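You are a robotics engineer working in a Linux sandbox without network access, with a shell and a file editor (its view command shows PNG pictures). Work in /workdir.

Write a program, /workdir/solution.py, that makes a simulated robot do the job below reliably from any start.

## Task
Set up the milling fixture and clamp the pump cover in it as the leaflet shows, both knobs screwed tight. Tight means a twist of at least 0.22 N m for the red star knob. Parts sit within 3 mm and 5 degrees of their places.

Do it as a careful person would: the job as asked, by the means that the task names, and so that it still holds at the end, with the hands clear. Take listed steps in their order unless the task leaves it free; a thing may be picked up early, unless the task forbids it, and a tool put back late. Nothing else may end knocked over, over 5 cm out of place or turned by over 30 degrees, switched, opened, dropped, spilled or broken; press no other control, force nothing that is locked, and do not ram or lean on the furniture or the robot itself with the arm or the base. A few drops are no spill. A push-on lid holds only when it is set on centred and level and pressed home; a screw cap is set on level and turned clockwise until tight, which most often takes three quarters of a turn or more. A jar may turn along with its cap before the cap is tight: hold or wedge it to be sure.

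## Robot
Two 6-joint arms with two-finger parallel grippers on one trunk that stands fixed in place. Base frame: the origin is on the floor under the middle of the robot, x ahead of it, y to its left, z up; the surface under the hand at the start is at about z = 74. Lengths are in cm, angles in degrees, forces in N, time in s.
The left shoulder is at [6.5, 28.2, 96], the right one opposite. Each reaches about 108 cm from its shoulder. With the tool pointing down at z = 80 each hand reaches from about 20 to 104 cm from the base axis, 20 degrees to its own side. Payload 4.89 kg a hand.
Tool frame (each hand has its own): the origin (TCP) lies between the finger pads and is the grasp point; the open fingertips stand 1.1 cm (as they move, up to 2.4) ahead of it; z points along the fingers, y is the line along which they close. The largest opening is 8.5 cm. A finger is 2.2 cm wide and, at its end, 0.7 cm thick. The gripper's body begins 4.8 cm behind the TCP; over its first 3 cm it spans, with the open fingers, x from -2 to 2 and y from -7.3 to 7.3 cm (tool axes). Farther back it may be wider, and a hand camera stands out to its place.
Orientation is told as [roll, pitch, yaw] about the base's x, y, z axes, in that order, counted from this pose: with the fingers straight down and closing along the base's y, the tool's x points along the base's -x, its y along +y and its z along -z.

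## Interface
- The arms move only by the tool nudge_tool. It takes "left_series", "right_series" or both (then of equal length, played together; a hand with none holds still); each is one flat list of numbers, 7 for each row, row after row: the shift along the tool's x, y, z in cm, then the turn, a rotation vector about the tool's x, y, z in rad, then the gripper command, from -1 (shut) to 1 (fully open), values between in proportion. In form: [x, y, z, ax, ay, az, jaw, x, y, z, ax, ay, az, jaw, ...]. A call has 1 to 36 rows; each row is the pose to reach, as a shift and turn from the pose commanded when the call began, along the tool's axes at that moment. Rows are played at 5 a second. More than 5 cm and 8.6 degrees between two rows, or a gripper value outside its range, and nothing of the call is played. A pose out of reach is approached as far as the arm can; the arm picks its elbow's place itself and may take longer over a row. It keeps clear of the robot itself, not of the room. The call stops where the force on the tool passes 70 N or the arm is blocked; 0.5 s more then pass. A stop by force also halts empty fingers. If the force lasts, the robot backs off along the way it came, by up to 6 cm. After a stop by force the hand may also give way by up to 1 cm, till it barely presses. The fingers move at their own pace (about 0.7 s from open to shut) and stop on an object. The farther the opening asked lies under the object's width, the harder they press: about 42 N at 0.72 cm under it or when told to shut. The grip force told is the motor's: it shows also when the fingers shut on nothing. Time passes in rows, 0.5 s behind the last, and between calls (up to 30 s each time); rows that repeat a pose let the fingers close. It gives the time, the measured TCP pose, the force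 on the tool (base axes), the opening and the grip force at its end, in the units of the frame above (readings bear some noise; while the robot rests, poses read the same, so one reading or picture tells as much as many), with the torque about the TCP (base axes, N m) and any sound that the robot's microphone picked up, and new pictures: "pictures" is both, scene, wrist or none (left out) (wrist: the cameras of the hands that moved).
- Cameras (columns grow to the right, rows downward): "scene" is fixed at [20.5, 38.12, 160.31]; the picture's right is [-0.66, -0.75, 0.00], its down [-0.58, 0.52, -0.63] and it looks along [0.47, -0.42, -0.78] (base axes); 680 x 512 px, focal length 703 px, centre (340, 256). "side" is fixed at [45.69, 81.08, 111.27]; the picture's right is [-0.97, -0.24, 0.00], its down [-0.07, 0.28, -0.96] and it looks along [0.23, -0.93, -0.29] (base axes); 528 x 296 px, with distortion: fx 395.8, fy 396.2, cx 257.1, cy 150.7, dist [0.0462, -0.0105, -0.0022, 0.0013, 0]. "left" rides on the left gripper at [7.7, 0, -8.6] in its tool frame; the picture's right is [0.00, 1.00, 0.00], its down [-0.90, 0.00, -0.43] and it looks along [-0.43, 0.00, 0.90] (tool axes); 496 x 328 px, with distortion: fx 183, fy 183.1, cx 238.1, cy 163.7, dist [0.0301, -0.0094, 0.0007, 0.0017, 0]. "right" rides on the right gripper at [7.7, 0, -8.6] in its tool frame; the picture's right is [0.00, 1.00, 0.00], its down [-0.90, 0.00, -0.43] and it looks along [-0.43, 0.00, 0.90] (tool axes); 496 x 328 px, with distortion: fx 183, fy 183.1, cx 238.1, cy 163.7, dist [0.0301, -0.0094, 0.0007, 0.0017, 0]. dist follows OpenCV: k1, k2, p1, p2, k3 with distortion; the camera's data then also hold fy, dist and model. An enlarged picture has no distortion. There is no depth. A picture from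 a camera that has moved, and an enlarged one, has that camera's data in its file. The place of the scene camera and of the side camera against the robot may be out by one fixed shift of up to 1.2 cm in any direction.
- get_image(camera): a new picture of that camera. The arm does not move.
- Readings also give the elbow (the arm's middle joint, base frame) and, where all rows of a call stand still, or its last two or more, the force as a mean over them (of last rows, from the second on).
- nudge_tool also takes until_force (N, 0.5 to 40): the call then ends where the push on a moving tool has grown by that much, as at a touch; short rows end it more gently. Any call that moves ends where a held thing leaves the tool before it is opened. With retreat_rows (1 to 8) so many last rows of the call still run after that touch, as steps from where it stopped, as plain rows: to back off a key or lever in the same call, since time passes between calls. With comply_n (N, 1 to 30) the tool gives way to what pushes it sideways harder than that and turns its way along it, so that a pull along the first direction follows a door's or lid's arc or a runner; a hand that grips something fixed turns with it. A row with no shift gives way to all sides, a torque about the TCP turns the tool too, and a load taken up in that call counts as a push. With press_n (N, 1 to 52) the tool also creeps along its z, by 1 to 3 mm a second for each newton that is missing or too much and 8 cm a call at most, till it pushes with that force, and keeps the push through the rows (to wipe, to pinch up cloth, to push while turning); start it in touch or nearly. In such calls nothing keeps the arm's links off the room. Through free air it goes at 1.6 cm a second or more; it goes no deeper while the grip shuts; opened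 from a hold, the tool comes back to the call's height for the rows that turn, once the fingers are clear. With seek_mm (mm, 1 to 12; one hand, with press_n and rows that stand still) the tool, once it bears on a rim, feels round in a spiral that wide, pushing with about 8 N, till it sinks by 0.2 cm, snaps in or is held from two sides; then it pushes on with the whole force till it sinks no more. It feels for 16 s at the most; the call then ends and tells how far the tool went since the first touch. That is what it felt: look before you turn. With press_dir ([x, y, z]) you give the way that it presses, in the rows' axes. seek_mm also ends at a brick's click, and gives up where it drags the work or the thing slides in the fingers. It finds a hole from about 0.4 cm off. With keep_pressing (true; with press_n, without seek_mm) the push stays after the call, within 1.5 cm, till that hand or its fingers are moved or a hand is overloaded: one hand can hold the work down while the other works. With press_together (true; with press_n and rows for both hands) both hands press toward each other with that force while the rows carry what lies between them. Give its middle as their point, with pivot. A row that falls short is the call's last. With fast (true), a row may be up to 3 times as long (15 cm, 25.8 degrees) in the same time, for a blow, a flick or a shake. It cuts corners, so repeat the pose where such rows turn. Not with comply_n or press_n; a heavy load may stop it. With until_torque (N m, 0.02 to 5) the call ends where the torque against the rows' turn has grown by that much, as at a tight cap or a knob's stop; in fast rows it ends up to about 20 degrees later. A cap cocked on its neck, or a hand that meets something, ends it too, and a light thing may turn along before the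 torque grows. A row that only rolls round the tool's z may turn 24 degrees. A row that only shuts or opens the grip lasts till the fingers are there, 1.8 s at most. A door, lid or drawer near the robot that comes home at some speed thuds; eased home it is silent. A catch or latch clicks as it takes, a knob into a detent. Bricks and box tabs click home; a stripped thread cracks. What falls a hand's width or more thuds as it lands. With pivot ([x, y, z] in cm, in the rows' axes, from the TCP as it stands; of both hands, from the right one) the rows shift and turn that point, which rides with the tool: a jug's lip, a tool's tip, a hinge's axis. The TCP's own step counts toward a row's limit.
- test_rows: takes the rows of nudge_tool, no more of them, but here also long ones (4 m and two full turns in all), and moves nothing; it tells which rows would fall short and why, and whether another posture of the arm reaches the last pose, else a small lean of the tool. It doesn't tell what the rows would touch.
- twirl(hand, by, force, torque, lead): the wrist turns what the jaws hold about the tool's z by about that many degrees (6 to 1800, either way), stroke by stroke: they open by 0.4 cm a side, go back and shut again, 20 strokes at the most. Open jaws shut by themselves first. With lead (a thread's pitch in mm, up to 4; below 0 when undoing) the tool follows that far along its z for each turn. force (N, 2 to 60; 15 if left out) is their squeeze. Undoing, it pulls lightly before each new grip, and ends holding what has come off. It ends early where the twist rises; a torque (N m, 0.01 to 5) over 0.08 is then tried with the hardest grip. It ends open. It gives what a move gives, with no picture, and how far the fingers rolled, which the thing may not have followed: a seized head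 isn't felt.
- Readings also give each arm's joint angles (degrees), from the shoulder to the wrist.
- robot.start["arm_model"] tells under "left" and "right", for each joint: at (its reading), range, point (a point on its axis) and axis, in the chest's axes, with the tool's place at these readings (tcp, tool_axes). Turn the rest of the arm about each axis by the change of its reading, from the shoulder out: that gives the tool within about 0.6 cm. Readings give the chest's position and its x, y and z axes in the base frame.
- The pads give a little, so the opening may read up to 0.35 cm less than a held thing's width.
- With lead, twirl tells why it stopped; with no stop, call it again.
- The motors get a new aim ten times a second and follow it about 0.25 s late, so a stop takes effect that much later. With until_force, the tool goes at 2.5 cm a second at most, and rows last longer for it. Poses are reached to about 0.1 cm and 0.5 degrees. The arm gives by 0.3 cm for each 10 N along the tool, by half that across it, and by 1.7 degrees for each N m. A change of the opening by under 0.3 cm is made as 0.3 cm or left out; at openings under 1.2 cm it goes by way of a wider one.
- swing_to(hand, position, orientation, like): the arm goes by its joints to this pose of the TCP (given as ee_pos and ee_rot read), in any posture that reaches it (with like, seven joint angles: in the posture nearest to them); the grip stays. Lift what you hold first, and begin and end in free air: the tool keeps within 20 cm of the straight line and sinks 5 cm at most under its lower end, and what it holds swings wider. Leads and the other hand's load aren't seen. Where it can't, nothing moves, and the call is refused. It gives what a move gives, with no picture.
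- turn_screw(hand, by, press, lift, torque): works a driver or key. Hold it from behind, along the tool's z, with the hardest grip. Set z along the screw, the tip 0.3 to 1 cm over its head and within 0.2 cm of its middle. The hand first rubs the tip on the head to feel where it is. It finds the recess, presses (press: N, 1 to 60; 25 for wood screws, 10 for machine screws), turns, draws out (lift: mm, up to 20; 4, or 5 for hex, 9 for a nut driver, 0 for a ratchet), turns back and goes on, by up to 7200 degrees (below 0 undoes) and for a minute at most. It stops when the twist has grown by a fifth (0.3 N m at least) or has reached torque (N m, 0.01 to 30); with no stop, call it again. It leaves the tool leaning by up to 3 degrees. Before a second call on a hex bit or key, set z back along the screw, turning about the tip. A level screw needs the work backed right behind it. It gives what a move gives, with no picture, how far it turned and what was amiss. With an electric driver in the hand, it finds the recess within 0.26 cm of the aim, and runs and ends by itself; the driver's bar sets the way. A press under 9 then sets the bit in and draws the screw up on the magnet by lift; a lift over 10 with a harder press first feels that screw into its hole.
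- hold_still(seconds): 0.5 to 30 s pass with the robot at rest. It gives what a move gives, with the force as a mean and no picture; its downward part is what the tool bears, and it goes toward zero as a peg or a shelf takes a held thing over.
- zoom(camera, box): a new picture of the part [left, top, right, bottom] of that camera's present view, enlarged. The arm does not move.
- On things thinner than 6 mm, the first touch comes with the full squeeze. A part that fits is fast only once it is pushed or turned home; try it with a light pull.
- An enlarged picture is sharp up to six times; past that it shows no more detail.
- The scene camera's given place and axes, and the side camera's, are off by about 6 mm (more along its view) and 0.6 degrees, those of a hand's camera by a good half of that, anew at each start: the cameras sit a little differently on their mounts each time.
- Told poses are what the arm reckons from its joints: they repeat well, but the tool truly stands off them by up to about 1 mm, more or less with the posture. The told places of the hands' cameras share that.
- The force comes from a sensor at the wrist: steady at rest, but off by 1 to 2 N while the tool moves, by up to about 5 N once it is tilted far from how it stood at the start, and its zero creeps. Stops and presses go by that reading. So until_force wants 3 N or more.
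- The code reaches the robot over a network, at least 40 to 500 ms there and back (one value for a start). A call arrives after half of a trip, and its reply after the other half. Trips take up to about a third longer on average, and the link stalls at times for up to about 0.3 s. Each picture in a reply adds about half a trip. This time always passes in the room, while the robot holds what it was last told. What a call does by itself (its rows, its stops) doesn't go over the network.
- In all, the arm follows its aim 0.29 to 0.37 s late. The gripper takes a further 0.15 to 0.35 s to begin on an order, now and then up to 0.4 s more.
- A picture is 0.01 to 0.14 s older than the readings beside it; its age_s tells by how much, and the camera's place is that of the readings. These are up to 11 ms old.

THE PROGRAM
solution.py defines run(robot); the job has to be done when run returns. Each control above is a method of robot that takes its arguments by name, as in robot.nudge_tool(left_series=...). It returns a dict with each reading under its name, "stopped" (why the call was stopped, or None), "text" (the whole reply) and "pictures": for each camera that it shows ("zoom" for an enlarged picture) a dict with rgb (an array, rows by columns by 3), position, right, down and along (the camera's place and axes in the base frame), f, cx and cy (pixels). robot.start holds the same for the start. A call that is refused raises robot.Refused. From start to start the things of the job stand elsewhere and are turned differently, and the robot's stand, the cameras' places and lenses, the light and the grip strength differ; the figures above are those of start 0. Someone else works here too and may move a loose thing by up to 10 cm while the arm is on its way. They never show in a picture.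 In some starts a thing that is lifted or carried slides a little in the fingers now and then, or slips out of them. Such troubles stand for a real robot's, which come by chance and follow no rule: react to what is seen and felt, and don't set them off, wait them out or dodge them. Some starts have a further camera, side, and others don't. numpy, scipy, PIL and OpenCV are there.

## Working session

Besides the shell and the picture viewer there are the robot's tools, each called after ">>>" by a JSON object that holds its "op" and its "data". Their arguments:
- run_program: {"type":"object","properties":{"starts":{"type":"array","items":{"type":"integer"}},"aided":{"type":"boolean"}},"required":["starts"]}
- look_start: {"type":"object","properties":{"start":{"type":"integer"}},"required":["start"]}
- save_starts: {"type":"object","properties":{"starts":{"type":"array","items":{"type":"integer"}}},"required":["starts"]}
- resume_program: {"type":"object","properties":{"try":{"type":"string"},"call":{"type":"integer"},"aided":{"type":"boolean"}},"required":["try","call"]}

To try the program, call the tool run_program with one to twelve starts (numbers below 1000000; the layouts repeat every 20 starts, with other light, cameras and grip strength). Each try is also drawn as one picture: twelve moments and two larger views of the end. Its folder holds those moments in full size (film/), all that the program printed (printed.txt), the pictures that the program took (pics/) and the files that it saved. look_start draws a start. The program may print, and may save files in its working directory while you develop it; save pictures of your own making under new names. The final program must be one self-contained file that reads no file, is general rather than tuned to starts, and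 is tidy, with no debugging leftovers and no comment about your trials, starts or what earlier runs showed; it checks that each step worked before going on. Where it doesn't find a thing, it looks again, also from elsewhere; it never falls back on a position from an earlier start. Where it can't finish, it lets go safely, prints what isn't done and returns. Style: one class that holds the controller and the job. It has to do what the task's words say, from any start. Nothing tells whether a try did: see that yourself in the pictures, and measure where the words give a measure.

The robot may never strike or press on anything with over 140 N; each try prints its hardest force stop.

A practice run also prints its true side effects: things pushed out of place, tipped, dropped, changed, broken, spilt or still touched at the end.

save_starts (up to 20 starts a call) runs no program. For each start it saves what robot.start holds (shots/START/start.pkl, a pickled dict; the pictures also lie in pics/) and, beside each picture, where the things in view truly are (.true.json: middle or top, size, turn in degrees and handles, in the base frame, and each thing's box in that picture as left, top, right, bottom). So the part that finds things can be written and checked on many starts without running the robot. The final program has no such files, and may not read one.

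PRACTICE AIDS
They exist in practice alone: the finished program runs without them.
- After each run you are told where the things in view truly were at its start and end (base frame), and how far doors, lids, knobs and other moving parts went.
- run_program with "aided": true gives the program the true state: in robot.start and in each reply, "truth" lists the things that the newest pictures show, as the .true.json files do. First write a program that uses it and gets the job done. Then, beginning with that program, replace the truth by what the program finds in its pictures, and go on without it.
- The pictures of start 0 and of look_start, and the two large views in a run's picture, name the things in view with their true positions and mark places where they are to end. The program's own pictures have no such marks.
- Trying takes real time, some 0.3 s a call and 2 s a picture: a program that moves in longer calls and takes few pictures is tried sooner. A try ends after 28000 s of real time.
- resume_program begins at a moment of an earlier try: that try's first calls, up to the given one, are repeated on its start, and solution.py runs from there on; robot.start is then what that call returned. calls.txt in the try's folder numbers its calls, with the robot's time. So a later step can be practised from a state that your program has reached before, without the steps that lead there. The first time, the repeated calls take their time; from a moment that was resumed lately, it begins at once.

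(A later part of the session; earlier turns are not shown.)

View /workdir/runs/029_start205/film.png

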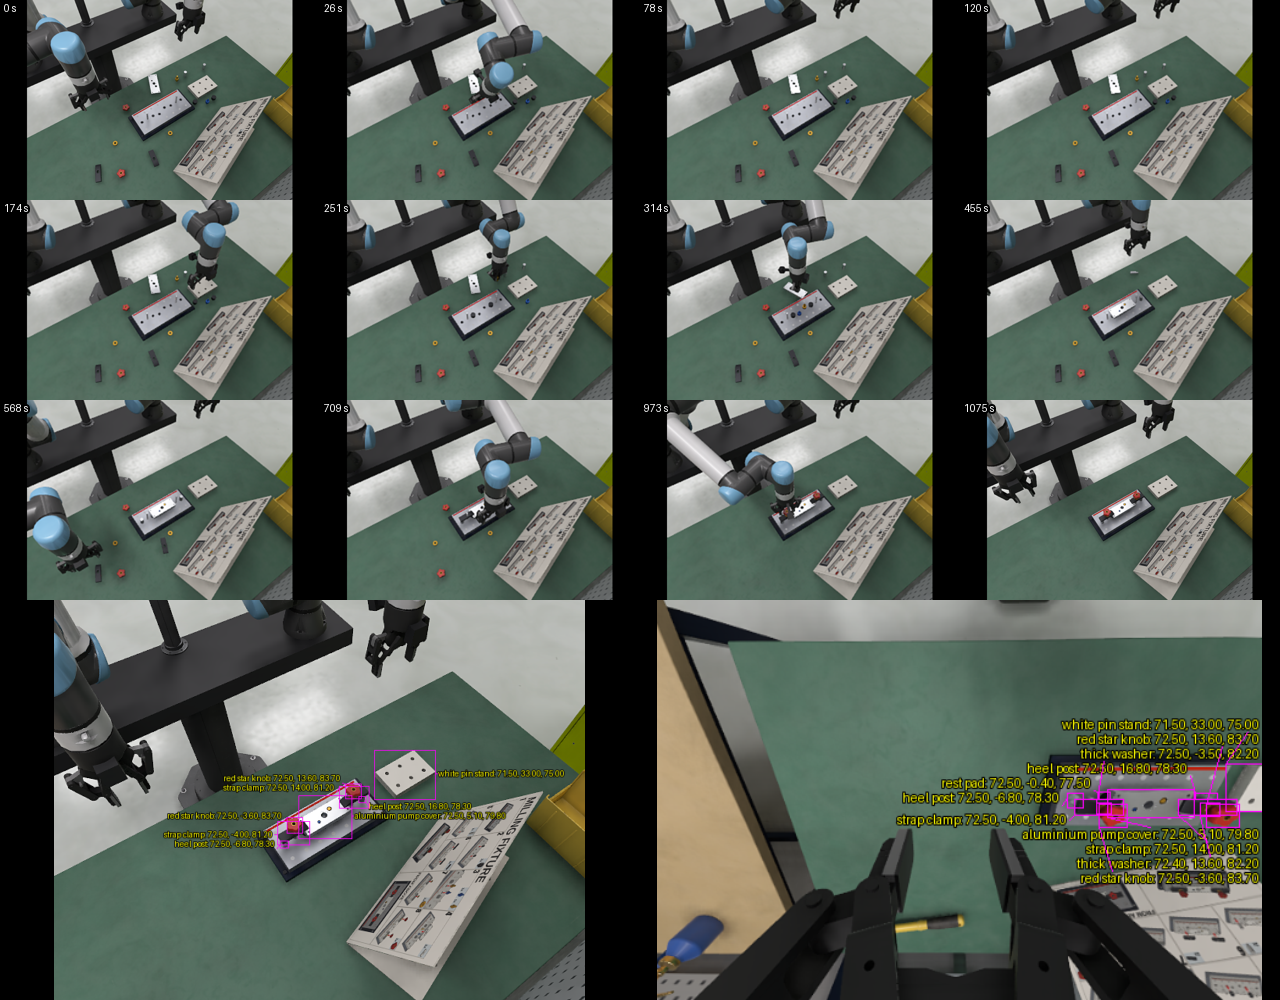

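>>> {"op": "run_program", "data": {"starts": [212,213,214,215,216,217,218,219,5320,7141,90262,413383]}}

```text
start 212: the program ran to its end; ended at 931 s after 368 calls; force stops 0; side effects: none; picture: runs/030_start212/film.png
truly, at the start (base frame, cm): rest pad middle [72.1, 16.7, 75.5], turned -160.0 degrees; heel post middle [45.9, 23.3, 76.3], turned -18.0 degrees; rest pad middle [45.9, 3.0, 75.5], turned -69.0 degrees; heel post middle [75.8, -8.9, 76.3], turned -59.0 degrees; large locating pin middle [41.0, 1.0, 76.3], turned 46.0 degrees; small locating pin middle [56.1, 34.1, 76.3], turned 35.0 degrees; aluminium pump cover middle [47.5, -14.2, 74.8], turned 56.0 degrees; strap clamp middle [64.6, -41.0, 74.6], turned -55.0 degrees; thick washer middle [43.0, -38.1, 74.4], turned -64.0 degrees; strap clamp middle [66.6, -27.8, 74.6], turned 8.0 degrees; thick washer middle [38.9, -23.6, 74.4], turned -98.0 degrees; red star knob middle [71.1, -46.0, 75.1], turned 85.0 degrees; red star knob middle [75.2, -18.4, 75.1], turned 127.0 degrees; white pin stand middle [61.5, 23.0, 75.0], turned -90.0 degrees
truly, at the end (base frame, cm): rest pad middle [62.5, -10.4, 77.5], turned 123.0 degrees; heel post middle [62.5, -16.8, 78.3], turned -96.0 degrees; rest pad middle [62.5, 0.4, 77.5], turned -146.0 degrees; heel post middle [62.5, 6.8, 78.3], turned 18.0 degrees; large locating pin middle [61.7, -3.0, 78.3], turned 0.0 degrees; small locating pin middle [63.4, -7.2, 78.3], turned 122.0 degrees; aluminium pump cover middle [62.5, -5.0, 79.8], turned -90.0 degrees; strap clamp middle [62.4, -14.0, 81.2], turned -89.0 degrees; thick washer middle [62.4, -13.5, 82.2], turned -134.0 degrees; strap clamp middle [62.4, 4.1, 81.2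], turned 90.0 degrees; thick washer middle [62.5, 3.7, 82.2], turned -23.0 degrees; red star knob middle [62.5, -13.6, 83.7], turned 150.0 degrees; red star knob middle [62.5, 3.6, 83.7], turned 137.0 degrees; white pin stand middle [61.5, 23.0, 75.0], turned -90.0 degrees

start 213: the program ran to its end; ended at 744 s after 359 calls; force stops 0; side effects: none; picture: runs/030_start213/film.png
truly, at the start (base frame, cm): rest pad middle [73.4, 29.6, 75.5], turned 5.0 degrees; heel post middle [66.0, 45.3, 76.3], turned -18.0 degrees; rest pad middle [45.0, 26.1, 75.5], turned -158.0 degrees; heel post middle [54.3, 17.2, 76.3], turned 54.0 degrees; large locating pin middle [49.5, 15.5, 76.3], turned 120.0 degrees; small locating pin middle [51.1, 6.4, 76.3], turned -134.0 degrees; aluminium pump cover middle [45.6, 0.6, 74.8], turned -90.0 degrees; strap clamp middle [52.1, -25.2, 74.6], turned 12.0 degrees; thick washer middle [42.8, -9.8, 74.4], turned 153.0 degrees; strap clamp middle [44.5, -19.2, 74.6], turned -16.0 degrees; thick washer middle [41.8, -24.1, 74.4], turned -90.0 degrees; red star knob middle [49.6, -6.6, 75.1], turned 108.0 degrees; red star knob middle [74.3, -15.8, 75.1], turned -43.0 degrees; white pin stand middle [61.5, 33.0, 75.0], turned -90.0 degrees; leaflet middle [93.1, 14.4, 87.3], turned -105.0 degrees
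truly, at the end (base frame, cm): rest pad middle [62.5, 10.4, 77.5], turned -80.0 degrees; heel post middle [62.5, -6.8, 78.3], turned 55.0 degrees; rest pad middle [62.5, -0.4, 77.5], turned 114.0 degrees; heel post middle [62.5, 16.8, 78.3], turned -35.0 degrees; large locating pin middle [61.7, 7.0, 78.3], turned 49.0 degrees; small locating pin middle [63.4, 2.8, 78.3], turned 138.0 degrees; aluminium pump cover middle [62.5, 5.0, 79.8], turned -90.0 degrees; strap clamp middle [62.4, -4.2, 81.2], turned -90.0 degrees; thick washer middle [62.5, 13.6, 82.2], turned -140.0 degrees; strap clamp middle [62.5, 14.0, 81.2], turned 90.0 degrees; thick washer middle [62.5, -3.5, 82.2], turned -14.0 degrees; red star knob middle [62.5, 13.6, 83.7], turned 112.0 degrees; red star knob middle [62.5, -3.6, 83.7], turned 6.0 degrees; white pin stand middle [61.5, 33.0, 75.0], turned -90.0 degrees; leaflet middle [93.1, 14.4, 87.3], turned -105.0 degrees

start 214: the program ran to its end; ended at 835 s after 358 calls; force stops 0; side effects: none; picture: runs/030_start214/film.png
truly, at the start (base frame, cm): rest pad middle [38.4, 41.0, 75.5], turned -150.0 degrees; heel post middle [66.7, 12.3, 76.3], turned 0.0 degrees; rest pad middle [67.9, 0.9, 75.5], turned -62.0 degrees; heel post middle [40.5, 22.1, 76.3], turned 161.0 degrees; large locating pin middle [62.9, 18.7, 76.3], turned -78.0 degrees; small locating pin middle [53.8, 50.3, 76.3], turned -66.0 degrees; aluminium pump cover middle [36.4, 6.5, 74.8], turned 170.0 degrees; strap clamp middle [45.4, -19.7, 74.6], turned 162.0 degrees; thick washer middle [67.9, 8.0, 74.4], turned 66.0 degrees; strap clamp middle [34.5, -19.7, 74.6], turned -98.0 degrees; thick washer middle [62.7, -14.0, 74.4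], turned 131.0 degrees; red star knob middle [33.0, -1.8, 75.1], turned 77.0 degrees; red star knob middle [44.2, -31.3, 75.1], turned 89.0 degrees; white pin stand middle [51.5, 33.0, 75.0], turned -90.0 degrees; leaflet middle [81.7, 8.1, 87.3], turned -88.0 degrees; parts bin middle [92.0, 57.0, 80.2], turned -90.0 degrees
truly, at the end (base frame, cm): rest pad middle [52.5, -0.4, 77.5], turned -80.0 degrees; heel post middle [52.5, -6.8, 78.3], turned -76.0 degrees; rest pad middle [52.5, 10.4, 77.5], turned -137.0 degrees; heel post middle [52.5, 16.8, 78.3], turned 82.0 degrees; large locating pin middle [51.7, 7.0, 78.3], turned -167.0 degrees; small locating pin middle [53.4, 2.8, 78.3], turned -2.0 degrees; aluminium pump cover middle [52.5, 5.0, 79.8], turned -90.0 degrees; strap clamp middle [52.6, 14.0, 81.2], turned 90.0 degrees; thick washer middle [52.5, 13.5, 82.2], turned -1.0 degrees; strap clamp middle [52.5, -4.1, 81.2], turned -90.0 degrees; thick washer middle [52.5, -3.6, 82.2], turned 46.0 degrees; red star knob middle [52.5, 13.6, 83.7], turned 78.0 degrees; red star knob middle [52.5, -3.6, 83.7], turned 151.0 degrees; white pin stand middle [51.5, 33.0, 75.0], turned -90.0 degrees; leaflet middle [81.7, 8.1, 87.3], turned -88.0 degrees

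start 215: the program ran to its end; ended at 840 s after 361 calls; force stops 0; side effects: none; picture: runs/030_start215/film.png
truly, at the start (base frame, cm): rest pad middle [82.3, 15.8, 75.5], turned 89.0 degrees; heel post middle [85.0, -14.2, 76.3], turned -36.0 degrees; rest pad middle [70.1, 12.2, 75.5], turned -80.0 degrees; heel post middle [53.4, 8.2, 76.3], turned 169.0 degrees; large locating pin middle [58.7, 17.0, 76.3], turned -79.0 degrees; small locating pin middle [57.9, -0.2, 76.3], turned 179.0 degrees; aluminium pump cover middle [58.1, -11.3, 74.8], turned 37.0 degrees; strap clamp middle [80.6, -48.3, 74.6], turned -157.0 degrees; thick washer middle [76.1, -33.9, 74.4], turned -18.0 degrees; strap clamp middle [51.4, -29.0, 74.6], turned -36.0 degrees; thick washer middle [58.1, -24.1, 74.4], turned 104.0 degrees; red star knob middle [78.1, -26.3, 75.1], turned -3.0 degrees; red star knob middle [67.2, -41.3, 75.1], turned 136.0 degrees; white pin stand middle [71.5, 23.0, 75.0], turned -90.0 degrees
truly, at the end (base frame, cm): rest pad middle [72.5, -10.3, 77.5], turned 10.0 degrees; heel post middle [72.5, -16.8, 78.3], turned 42.0 degrees; rest pad middle [72.5, 0.5, 77.5], turned -104.0 degrees; heel post middle [72.5, 6.9, 78.3], turned 104.0 degrees; large locating pin middle [71.7, -3.0, 78.3], turned -153.0 degrees; small locating pin middle [73.4, -7.2, 78.3], turned -118.0 degrees; aluminium pump cover middle [72.5, -5.0, 79.8], turned -90.0 degrees; strap clamp middle [72.5, -14.0, 81.2], turned -90.0 degrees; thick washer middle [72.4, -13.5, 82.2], turned 73.0 degrees; strap clamp middle [72.5, 4.0, 81.2], turned 90.0 degrees; thick washer middle [72.5, 3.7, 82.2], turned -168.0 degrees; red star knob middle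 [72.5, 3.6, 83.7], turned 44.0 degrees; red star knob middle [72.5, -13.6, 83.7], turned -174.0 degrees; white pin stand middle [71.5, 23.0, 75.0], turned -90.0 degrees

start 216: the program ran to its end; ended at 831 s after 361 calls; force stops 0; side effects: none; picture: runs/030_start216/film.png
truly, at the start (base frame, cm): rest pad middle [36.3, 10.3, 75.5], turned -135.0 degrees; heel post middle [64.6, 1.7, 76.3], turned 158.0 degrees; rest pad middle [73.7, 14.8, 75.5], turned -76.0 degrees; heel post middle [63.6, 8.6, 76.3], turned 145.0 degrees; large locating pin middle [65.0, 21.4, 76.3], turned 62.0 degrees; small locating pin middle [60.1, 29.4, 76.3], turned 21.0 degrees; aluminium pump cover middle [36.9, -23.3, 74.8], turned 15.0 degrees; strap clamp middle [50.4, -33.4, 74.6], turned 152.0 degrees; thick washer middle [40.2, -42.5, 74.4], turned -124.0 degrees; strap clamp middle [69.7, -42.7, 74.6], turned 166.0 degrees; thick washer middle [59.8, -44.5, 74.4], turned -71.0 degrees; red star knob middle [46.3, -39.8, 75.1], turned -11.0 degrees; red star knob middle [40.5, -7.5, 75.1], turned -14.0 degrees; white pin stand middle [51.5, 18.0, 75.0], turned -90.0 degrees; leaflet middle [85.7, -12.1, 87.3], turned -70.0 degrees
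truly, at the end (base frame, cm): rest pad middle [52.5, -4.5, 77.5], turned 170.0 degrees; heel post middle [52.5, 1.8, 78.3], turned 96.0 degrees; rest pad middle [52.5, -15.4, 77.5], turned -159.0 degrees; heel post middle [52.5, -21.8, 78.3], turned 74.0 degrees; large locating pin middle [51.7, -8.0, 78.3], turned -25.0 degrees; small locating pin middle [53.4, -12.2, 78.3], turned 110.0 degrees; aluminium pump cover middle [52.6, -10.0, 79.8], turned -90.0 degrees; strap clamp middle [52.5, -1.0, 81.2], turned 90.0 degrees; thick washer middle [52.5, -1.5, 82.2], turned 175.0 degrees; strap clamp middle [52.5, -19.1, 81.2], turned -90.0 degrees; thick washer middle [52.5, -18.6, 82.2], turned -136.0 degrees; red star knob middle [52.5, -18.6, 83.7], turned 42.0 degrees; red star knob middle [52.5, -1.4, 83.7], turned 3.0 degrees; white pin stand middle [51.5, 18.0, 75.0], turned -90.0 degrees; leaflet middle [85.7, -12.1, 87.3], turned -70.0 degrees; parts bin middle [92.0, 42.0, 80.2], turned -90.0 degrees

start 217: the program ran to its end; ended at 760 s after 358 calls; force stops 0; side effects: none; picture: runs/030_start217/film.png
truly, at the start (base frame, cm): rest pad middle [81.1, 34.6, 75.5], turned -4.0 degrees; heel post middle [89.2, 24.8, 76.3], turned 150.0 degrees; rest pad middle [55.2, 5.1, 75.5], turned 91.0 degrees; heel post middle [56.7, 17.3, 76.3], turned 172.0 degrees; large locating pin middle [84.7, 23.3, 76.3], turned -1.0 degrees; small locating pin middle [79.8, 10.0, 76.3], turned -3.0 degrees; aluminium pump cover middle [48.2, 8.3, 74.8], turned 78.0 degrees; strap clamp middle [73.6, -40.1, 74.6], turned -67.0 degrees; thick washer middle [67.2, -21.0, 74.4], turned 101.0 degrees; strap clamp middle [52.0, -43.2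, 74.6], turned -15.0 degrees; thick washer middle [55.9, -25.5, 74.4], turned 166.0 degrees; red star knob middle [79.4, -16.3, 75.1], turned 2.0 degrees; red star knob middle [63.4, -36.5, 75.1], turned -156.0 degrees; white pin stand middle [66.5, 28.0, 75.0], turned -90.0 degrees
truly, at the end (base frame, cm): rest pad middle [67.5, -5.4, 77.5], turned 76.0 degrees; heel post middle [67.5, -11.8, 78.3], turned 111.0 degrees; rest pad middle [67.5, 5.4, 77.5], turned 22.0 degrees; heel post middle [67.5, 11.8, 78.3], turned 98.0 degrees; large locating pin middle [66.7, 2.0, 78.3], turned 76.0 degrees; small locating pin middle [68.4, -2.2, 78.3], turned -76.0 degrees; aluminium pump cover middle [67.5, 0.0, 79.8], turned -90.0 degrees; strap clamp middle [67.6, 9.0, 81.2], turned 90.0 degrees; thick washer middle [67.5, 8.6, 82.2], turned 149.0 degrees; strap clamp middle [67.6, -9.0, 81.2], turned -90.0 degrees; thick washer middle [67.6, -8.6, 82.2], turned -113.0 degrees; red star knob middle [67.5, 8.6, 83.7], turned 48.0 degrees; red star knob middle [67.5, -8.6, 83.7], turned -112.0 degrees; white pin stand middle [66.5, 28.0, 75.0], turned -90.0 degrees

start 218: the program ran to its end; ended at 821 s after 360 calls; force stops 0; side effects: none; picture: runs/030_start218/film.png
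truly, at the start (base frame, cm): rest pad middle [71.6, 18.7, 75.5], turned -76.0 degrees; heel post middle [65.1, 28.9, 76.3], turned 85.0 degrees; rest pad middle [69.9, 0.8, 75.5], turned -171.0 degrees; heel post middle [45.0, 12.6, 76.3], turned -12.0 degrees; large locating pin middle [52.3, 46.4, 76.3], turned 108.0 degrees; small locating pin middle [37.3, 23.2, 76.3], turned -84.0 degrees; aluminium pump cover middle [42.9, 3.9, 74.8], turned 164.0 degrees; strap clamp middle [39.9, -20.8, 74.6], turned 108.0 degrees; thick washer middle [47.2, -32.3, 74.4], turned 166.0 degrees; strap clamp middle [42.6, -6.4, 74.6], turned -75.0 degrees; thick washer middle [74.9, -9.6, 74.4], turned 107.0 degrees; red star knob middle [50.9, -23.1, 75.1], turned -161.0 degrees; red star knob middle [58.6, -31.0, 75.1], turned -132.0 degrees; white pin stand middle [56.5, 33.0, 75.0], turned -90.0 degrees
truly, at the end (base frame, cm): rest pad middle [57.5, -0.4, 77.5], turned -154.0 degrees; heel post middle [57.5, 16.8, 78.3], turned -3.0 degrees; rest pad middle [57.5, 10.4, 77.5], turned 129.0 degrees; heel post middle [57.5, -6.8, 78.3], turned -85.0 degrees; large locating pin middle [56.7, 7.0, 78.3], turned -179.0 degrees; small locating pin middle [58.4, 2.8, 78.3], turned -167.0 degrees; aluminium pump cover middle [57.5, 5.0, 79.8], turned -90.0 degrees; strap clamp middle [57.4, -4.0, 81.2], turned -90.0 degrees; thick washer middle [57.4, -3.6, 82.2], turned 87.0 degrees; strap clamp middle [57.5, 13.9, 81.2], turned 90.0 degrees; thick washer middle [57.5, 13.7, 82.2], turned -176.0 degrees; red star knob middle [57.5, 13.6, 83.7], turned -135.0 degrees; red star knob middle [57.5, -3.6, 83.7], turned -118.0 degrees; white pin stand middle [56.5, 33.0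, 75.0], turned -90.0 degrees; leaflet middle [89.1, 11.5, 87.3], turned -93.0 degrees

start 219: the program ran to its end; ended at 794 s after 356 calls; force stops 0; side effects: none; picture: runs/030_start219/film.png
truly, at the start (base frame, cm): rest pad middle [69.5, 21.6, 75.5], turned -157.0 degrees; heel post middle [44.7, 20.3, 76.3], turned 152.0 degrees; rest pad middle [71.3, 1.8, 75.5], turned -55.0 degrees; heel post middle [42.1, 16.5, 76.3], turned 79.0 degrees; large locating pin middle [70.6, 11.6, 76.3], turned 69.0 degrees; small locating pin middle [44.5, 11.5, 76.3], turned 100.0 degrees; aluminium pump cover middle [41.8, -0.3, 74.8], turned -76.0 degrees; strap clamp middle [37.7, -37.3, 74.6], turned -96.0 degrees; thick washer middle [39.0, -28.1, 74.4], turned -2.0 degrees; strap clamp middle [55.5, -21.9, 74.6], turned 7.0 degrees; thick washer middle [48.0, -28.2, 74.4], turned -18.0 degrees; red star knob middle [64.1, -27.1, 75.1], turned -71.0 degrees; red star knob middle [70.8, -22.8, 75.1], turned -15.0 degrees; white pin stand middle [56.5, 28.0, 75.0], turned -90.0 degrees
truly, at the end (base frame, cm): rest pad middle [57.5, -5.4, 77.5], turned 115.0 degrees; heel post middle [57.5, 11.8, 78.3], turned -144.0 degrees; rest pad middle [57.5, 5.4, 77.5], turned -120.0 degrees; heel post middle [57.5, -11.8, 78.3], turned 1.0 degrees; large locating pin middle [56.7, 2.0, 78.3], turned 2.0 degrees; small locating pin middle [58.4, -2.2, 78.3], turned 35.0 degrees; aluminium pump cover middle [57.5, 0.0, 79.8], turned -90.0 degrees; strap clamp middle [57.4, -9.1, 81.2], turned -90.0 degrees; thick washer middle [57.4, -8.6, 82.2], turned -87.0 degrees; strap clamp middle [57.5, 9.0, 81.2], turned 90.0 degrees; thick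 washer middle [57.5, 8.5, 82.2], turned -105.0 degrees; red star knob middle [57.5, -8.6, 83.7], turned -33.0 degrees; red star knob middle [57.5, 8.6, 83.7], turned 7.0 degrees; white pin stand middle [56.5, 28.0, 75.0], turned -90.0 degrees

start 5320: the program ran to its end; ended at 1021 s after 413 calls; force stops 0; side effects: none; picture: runs/030_start5320/film.png
truly, at the start (base frame, cm): rest pad middle [85.4, 23.2, 75.5], turned -165.0 degrees; heel post middle [63.5, 23.3, 76.3], turned 59.0 degrees; rest pad middle [79.3, 28.3, 75.5], turned -32.0 degrees; heel post middle [90.7, 26.5, 76.3], turned -26.0 degrees; large locating pin middle [87.2, 16.5, 76.3], turned 163.0 degrees; small locating pin middle [58.5, 23.7, 76.3], turned -96.0 degrees; aluminium pump cover middle [55.7, 11.9, 74.8], turned -177.0 degrees; strap clamp middle [56.2, -32.3, 74.6], turned 151.0 degrees; thick washer middle [73.5, -38.7, 74.4], turned 5.0 degrees; strap clamp middle [57.0, -9.4, 74.6], turned -165.0 degrees; thick washer middle [58.0, 5.1, 74.4], turned 26.0 degrees; red star knob middle [81.8, -19.0, 75.1], turned 77.0 degrees; red star knob middle [72.4, -15.0, 75.1], turned -71.0 degrees; white pin stand middle [71.5, 33.0, 75.0], turned -90.0 degrees
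truly, at the end (base frame, cm): rest pad middle [72.5, 10.4, 77.5], turned -78.0 degrees; heel post middle [72.5, 16.8, 78.3], turned -18.0 degrees; rest pad middle [72.5, -0.4, 77.5], turned -103.0 degrees; heel post middle [72.5, -6.8, 78.3], turned -111.0 degrees; large locating pin middle [71.7, 7.0, 78.3], turned 82.0 degrees; small locating pin middle [73.4, 2.8, 78.3], turned -176.0 degrees; aluminium pump cover middle [72.5, 5.0, 79.8], turned -90.0 degrees; strap clamp middle [72.5, -4.1, 81.2], turned -90.0 degrees; thick washer middle [72.5, -3.6, 82.2], turned -69.0 degrees; strap clamp middle [72.6, 13.9, 81.2], turned 90.0 degrees; thick washer middle [72.6, 13.6, 82.2], turned -40.0 degrees; red star knob middle [72.5, -3.6, 83.7], turned 117.0 degrees; red star knob middle [72.5, 13.6, 83.7], turned -104.0 degrees; white pin stand middle [71.5, 33.0, 75.0], turned -90.0 degrees
Trying again: the rest pad is not as it was seen before.

start 7141: the program ran to its end; ended at 811 s after 357 calls; force stops 0; side effects: none; picture: runs/030_start7141/film.png
truly, at the start (base frame, cm): rest pad middle [76.9, 24.3, 75.5], turned 146.0 degrees; heel post middle [79.0, 29.3, 76.3], turned 22.0 degrees; rest pad middle [74.5, 6.2, 75.5], turned 42.0 degrees; heel post middle [43.7, 13.7, 76.3], turned -149.0 degrees; large locating pin middle [78.5, 12.5, 76.3], turned -170.0 degrees; small locating pin middle [48.2, 29.0, 76.3], turned -95.0 degrees; aluminium pump cover middle [47.1, -6.0, 74.8], turned -145.0 degrees; strap clamp middle [75.5, -4.0, 74.6], turned -52.0 degrees; thick washer middle [74.7, -19.7, 74.4], turned -74.0 degrees; strap clamp middle [63.3, -21.5, 74.6], turned 169.0 degrees; thick washer middle [71.0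, -29.5, 74.4], turned -111.0 degrees; red star knob middle [82.3, -34.4, 75.1], turned 77.0 degrees; red star knob middle [69.5, -39.9, 75.1], turned -148.0 degrees; white pin stand middle [61.5, 28.0, 75.0], turned -90.0 degrees
truly, at the end (base frame, cm): rest pad middle [62.5, -5.4, 77.5], turned -148.0 degrees; heel post middle [62.5, -11.8, 78.3], turned -66.0 degrees; rest pad middle [62.5, 5.4, 77.5], turned -25.0 degrees; heel post middle [62.5, 11.8, 78.3], turned 138.0 degrees; large locating pin middle [61.7, 2.0, 78.3], turned 102.0 degrees; small locating pin middle [63.4, -2.2, 78.3], turned -12.0 degrees; aluminium pump cover middle [62.6, 0.0, 79.8], turned -90.0 degrees; strap clamp middle [62.6, 9.1, 81.2], turned 90.0 degrees; thick washer middle [62.6, 8.6, 82.2], turned 14.0 degrees; strap clamp middle [62.5, -9.0, 81.2], turned -89.0 degrees; thick washer middle [62.5, -8.5, 82.2], turned -25.0 degrees; red star knob middle [62.5, 8.6, 83.7], turned 117.0 degrees; red star knob middle [62.5, -8.6, 83.7], turned -104.0 degrees; white pin stand middle [61.5, 28.0, 75.0], turned -90.0 degrees

start 90262: the program ran to its end; ended at 784 s after 371 calls; force stops 0; side effects: none; picture: runs/030_start90262/film.png
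truly, at the start (base frame, cm): rest pad middle [80.9, 15.8, 75.5], turned -92.0 degrees; heel post middle [56.9, 32.5, 76.3], turned 69.0 degrees; rest pad middle [79.0, -11.1, 75.5], turned 122.0 degrees; heel post middle [83.4, 43.7, 76.3], turned 167.0 degrees; large locating pin middle [82.0, 27.9, 76.3], turned 86.0 degrees; small locating pin middle [76.0, 5.6, 76.3], turned 137.0 degrees; aluminium pump cover middle [52.8, -0.3, 74.8], turned -2.0 degrees; strap clamp middle [55.5, -34.3, 74.6], turned -86.0 degrees; thick washer middle [69.9, -34.0, 74.4], turned -23.0 degrees; strap clamp middle [58.6, -22.2, 74.6], turned 96.0 degrees; thick washer middle [51.5, -15.0, 74.4], turned 108.0 degrees; red star knob middle [73.9, -26.3, 75.1], turned 60.0 degrees; red star knob middle [69.4, -40.6, 75.1], turned -168.0 degrees; white pin stand middle [66.5, 28.0, 75.0], turned -90.0 degrees
truly, at the end (base frame, cm): rest pad middle [67.5, 5.4, 77.5], turned -167.0 degrees; heel post middle [67.5, 11.8, 78.3], turned 154.0 degrees; rest pad middle [67.5, -5.4, 77.5], turned -163.0 degrees; heel post middle [67.5, -11.8, 78.3], turned -118.0 degrees; large locating pin middle [66.7, 2.0, 78.3], turned -3.0 degrees; small locating pin middle [68.4, -2.2, 78.3], turned -139.0 degrees; aluminium pump cover middle [67.4, -0.1, 79.8], turned -90.0 degrees; strap clamp middle [67.4, -9.1, 81.2], turned -90.0 degrees; thick washer middle [67.4, -8.6, 82.2], turned -105.0 degrees; strap clamp middle [67.4, 9.0, 81.2], turned 90.0 degrees; thick washer middle [67.5, 8.7, 82.2], turned -176.0 degrees; red star knob middle [67.5, 8.6, 83.7], turned 115.0 degrees; red star knob middle [67.5, -8.6, 83.7], turned -104.0 degrees; white pin stand middle [66.5, 28.0,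 75.0], turned -90.0 degrees

start 413383: the program ran to its end; ended at 863 s after 401 calls; force stops 0; side effects: none; picture: runs/030_start413383/film.png
truly, at the start (base frame, cm): rest pad middle [41.8, 8.3, 75.5], turned 167.0 degrees; heel post middle [69.0, 11.1, 74.9], turned -50.0 degrees; rest pad middle [71.3, 17.9, 75.5], turned 93.0 degrees; heel post middle [42.7, -1.7, 76.3], turned 160.0 degrees; large locating pin middle [69.7, 43.2, 76.3], turned -158.0 degrees; small locating pin middle [37.9, 3.7, 76.3], turned 144.0 degrees; aluminium pump cover middle [47.0, -24.3, 74.8], turned 151.0 degrees; strap clamp middle [61.1, -32.2, 74.6], turned -114.0 degrees; thick washer middle [71.1, -5.8, 74.4], turned -73.0 degrees; strap clamp middle [51.3, -41.5, 74.6], turned 93.0 degrees; thick washer middle [76.6, -38.2, 74.4], turned -180.0 degrees; red star knob middle [36.3, -25.8, 75.1], turned 19.0 degrees; red star knob middle [57.4, -41.7, 75.1], turned 77.0 degrees; leaflet middle [88.7, 4.8, 87.3], turned -83.0 degrees; white pin stand middle [56.5, 28.0, 75.0], turned -90.0 degrees
truly, at the end (base frame, cm): rest pad middle [57.5, 5.4, 77.5], turned 111.0 degrees; heel post middle [57.5, 11.8, 78.3], turned -15.0 degrees; rest pad middle [57.5, -5.3, 77.5], turned 11.0 degrees; heel post middle [57.5, -11.8, 78.3], turned -150.0 degrees; large locating pin middle [56.7, 2.0, 78.3], turned -82.0 degrees; small locating pin middle [58.4, -2.2, 78.3], turned 97.0 degrees; aluminium pump cover middle [57.6, 0.1, 79.8], turned -90.0 degrees; strap clamp middle [57.5, 9.2, 81.2], turned 90.0 degrees; thick washer middle [57.6, 8.7, 82.2], turned -4.0 degrees; strap clamp middle [57.6, -9.0, 81.2], turned -90.0 degrees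; thick washer middle [57.5, -8.5, 82.2], turned 92.0 degrees; red star knob middle [57.5, 8.6, 83.7], turned 36.0 degrees; red star knob middle [57.5, -8.6, 83.7], turned 142.0 degrees; white pin stand middle [56.5, 28.0, 75.0], turned -90.0 degrees; leaflet middle [88.7, 4.8, 87.3], turned -83.0 degrees
Trying again: the washer slipped out of the fingers.
```

```bash
cd /workdir && md5sum solution.py /tmp/final_v1.py && wc -l solution.py && python3 -c "import ast;ast.parse(open('solution.py').read());print('parses')" && grep -nE "open\(|pickle|truth|imwrite|np\.save|np\.load|\.save\(" solution.py; grep -nE "^class |^def |^import |^from " solution.py
```

```text
1512508dbff5edad03376796160e0c40  solution.py
1512508dbff5edad03376796160e0c40  /tmp/final_v1.py
1638 solution.py
parses
7:import collections
8:import contextlib
9:import functools
10:import itertools
11:import math
12:from types import SimpleNamespace
14:import cv2
15:import numpy as np
16:from scipy.ndimage import gaussian_filter1d, maximum_filter1d
17:from scipy.optimize import least_squares
18:from scipy.spatial import ConvexHull
19:from scipy.spatial.transform import Rotation
24:def frame(rotation, position):
30:def shift(x, y, z):
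34:def turn(axis, degrees):
38:def apply(pose, points):
42:def inverse(pose):
46:def twisted(pose, twist, pivot=(0, 0, 0)):
52:def unit(vectors):
56:def wrap(angle, period=360):
60:def tilt_of(pose):
64:def yaw_of(pose):
70:def circle(radius, z, x=0.0, y=0.0, lobes=0.0, count=40):
76:def oblong(x0, x1, y0, y1, z):
80:def turned(*profile):
84:def block(x0, x1, y0, y1, z0, z1):
88:def solid_edges(rings):
100:def mark_edges(ring):
106:def shape(name, colour, solids, marks=(), rests=(), period=360, spacing=0.25, **more):
134:def tilts(axis, *angles):
138:def slot(z):
186:def step(kind, x, y, z, lead_in, yaw=0):
206:def project(view, points, camera=None):
211:def on_level(view, pixels, z):
218:def scale_at(view, point):
223:def within(view, pixels, margin=0):
227:def behind(planes, points, eye):
236:def outline(view, kind, pose):
255:def edge_offsets(view, line, reach):
271:def pulls(view, kind, poses, reach):
283:def refine(views, kind, pose, play, reach=0.4, axes=np.eye(3)):
303:def support(view, kind, pose):
315:def ramp(value, zero, one):
319:def hues(rgb):
325:def table_hue(rgb, known=(-0.29, -0.15, 4.6)):
331:def colour_maps(rgb, table):
344:def paint(view, solids):
353:def silhouette(view, kind, pose):
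357:def grown(mask, pixels):
363:def rule_out(view, kind, pose, colours, lines=True):
374:def rule_out_loose(view, seen):
379:def edge_field(image):
387:def close_up(view, kind, point, radius):
406:def colour_template(small, kind, pose):
412:def slide(small, kind, pose, radius):
427:def quality(view, kind, pose):
435:def resting(kind, rest, yaw, x, y, level):
445:def sighting(views, kind, pose):
452:def best_of(sightings):
457:def lies_in(seen, other):
462:def recognise(view, kind, pixel, level, radius):
481:def leaning(views, seen):
496:def plate_in(view, guess, radius):
506:def stripe_in(view, z):
523:def fit_camera(views, plate):
544:def largest_patch(mask):
562:def tool_pose(position, angles):
567:def bearing(hand, position):
573:def wrist_of(hand, tool):
580:def overreach(hand, tool):
587:def drawn_in(hand, tool):
592:def tool_angles(hand, tool):
599:def wrist_turn(hand, tool):
603:def lean_of(tool):
607:def line_of(hand, start, goal, stride):
614:def fingertip(opening):
619:def finger_boxes(opening):
627:def box_points(box, spacing):
636:def gripper_points(opening):
641:def arm_points(hand, tool, opening):
650:def cells(points):
655:def height_map(ground, things):
665:def mapped(view, mask, z):
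671:def widened(heights, gap):
676:def clearance(room, points):
684:def make_grip(kind, hold, width, pitch, cost, purpose, roll=0.0):
692:def hold_on(kind, spin, lean, inset, aside=0.0, along=0.0):
699:def level_spin(kind, pose):
704:def laid_down(grip):
713:def fitting_grips(kind, pose):
722:def turning_grips(kind, pose):
741:def moving_grips(kind, pose):
764:def pressing_poses(kind, pose):
780:class FixtureJob:
1637:def run(robot):
```

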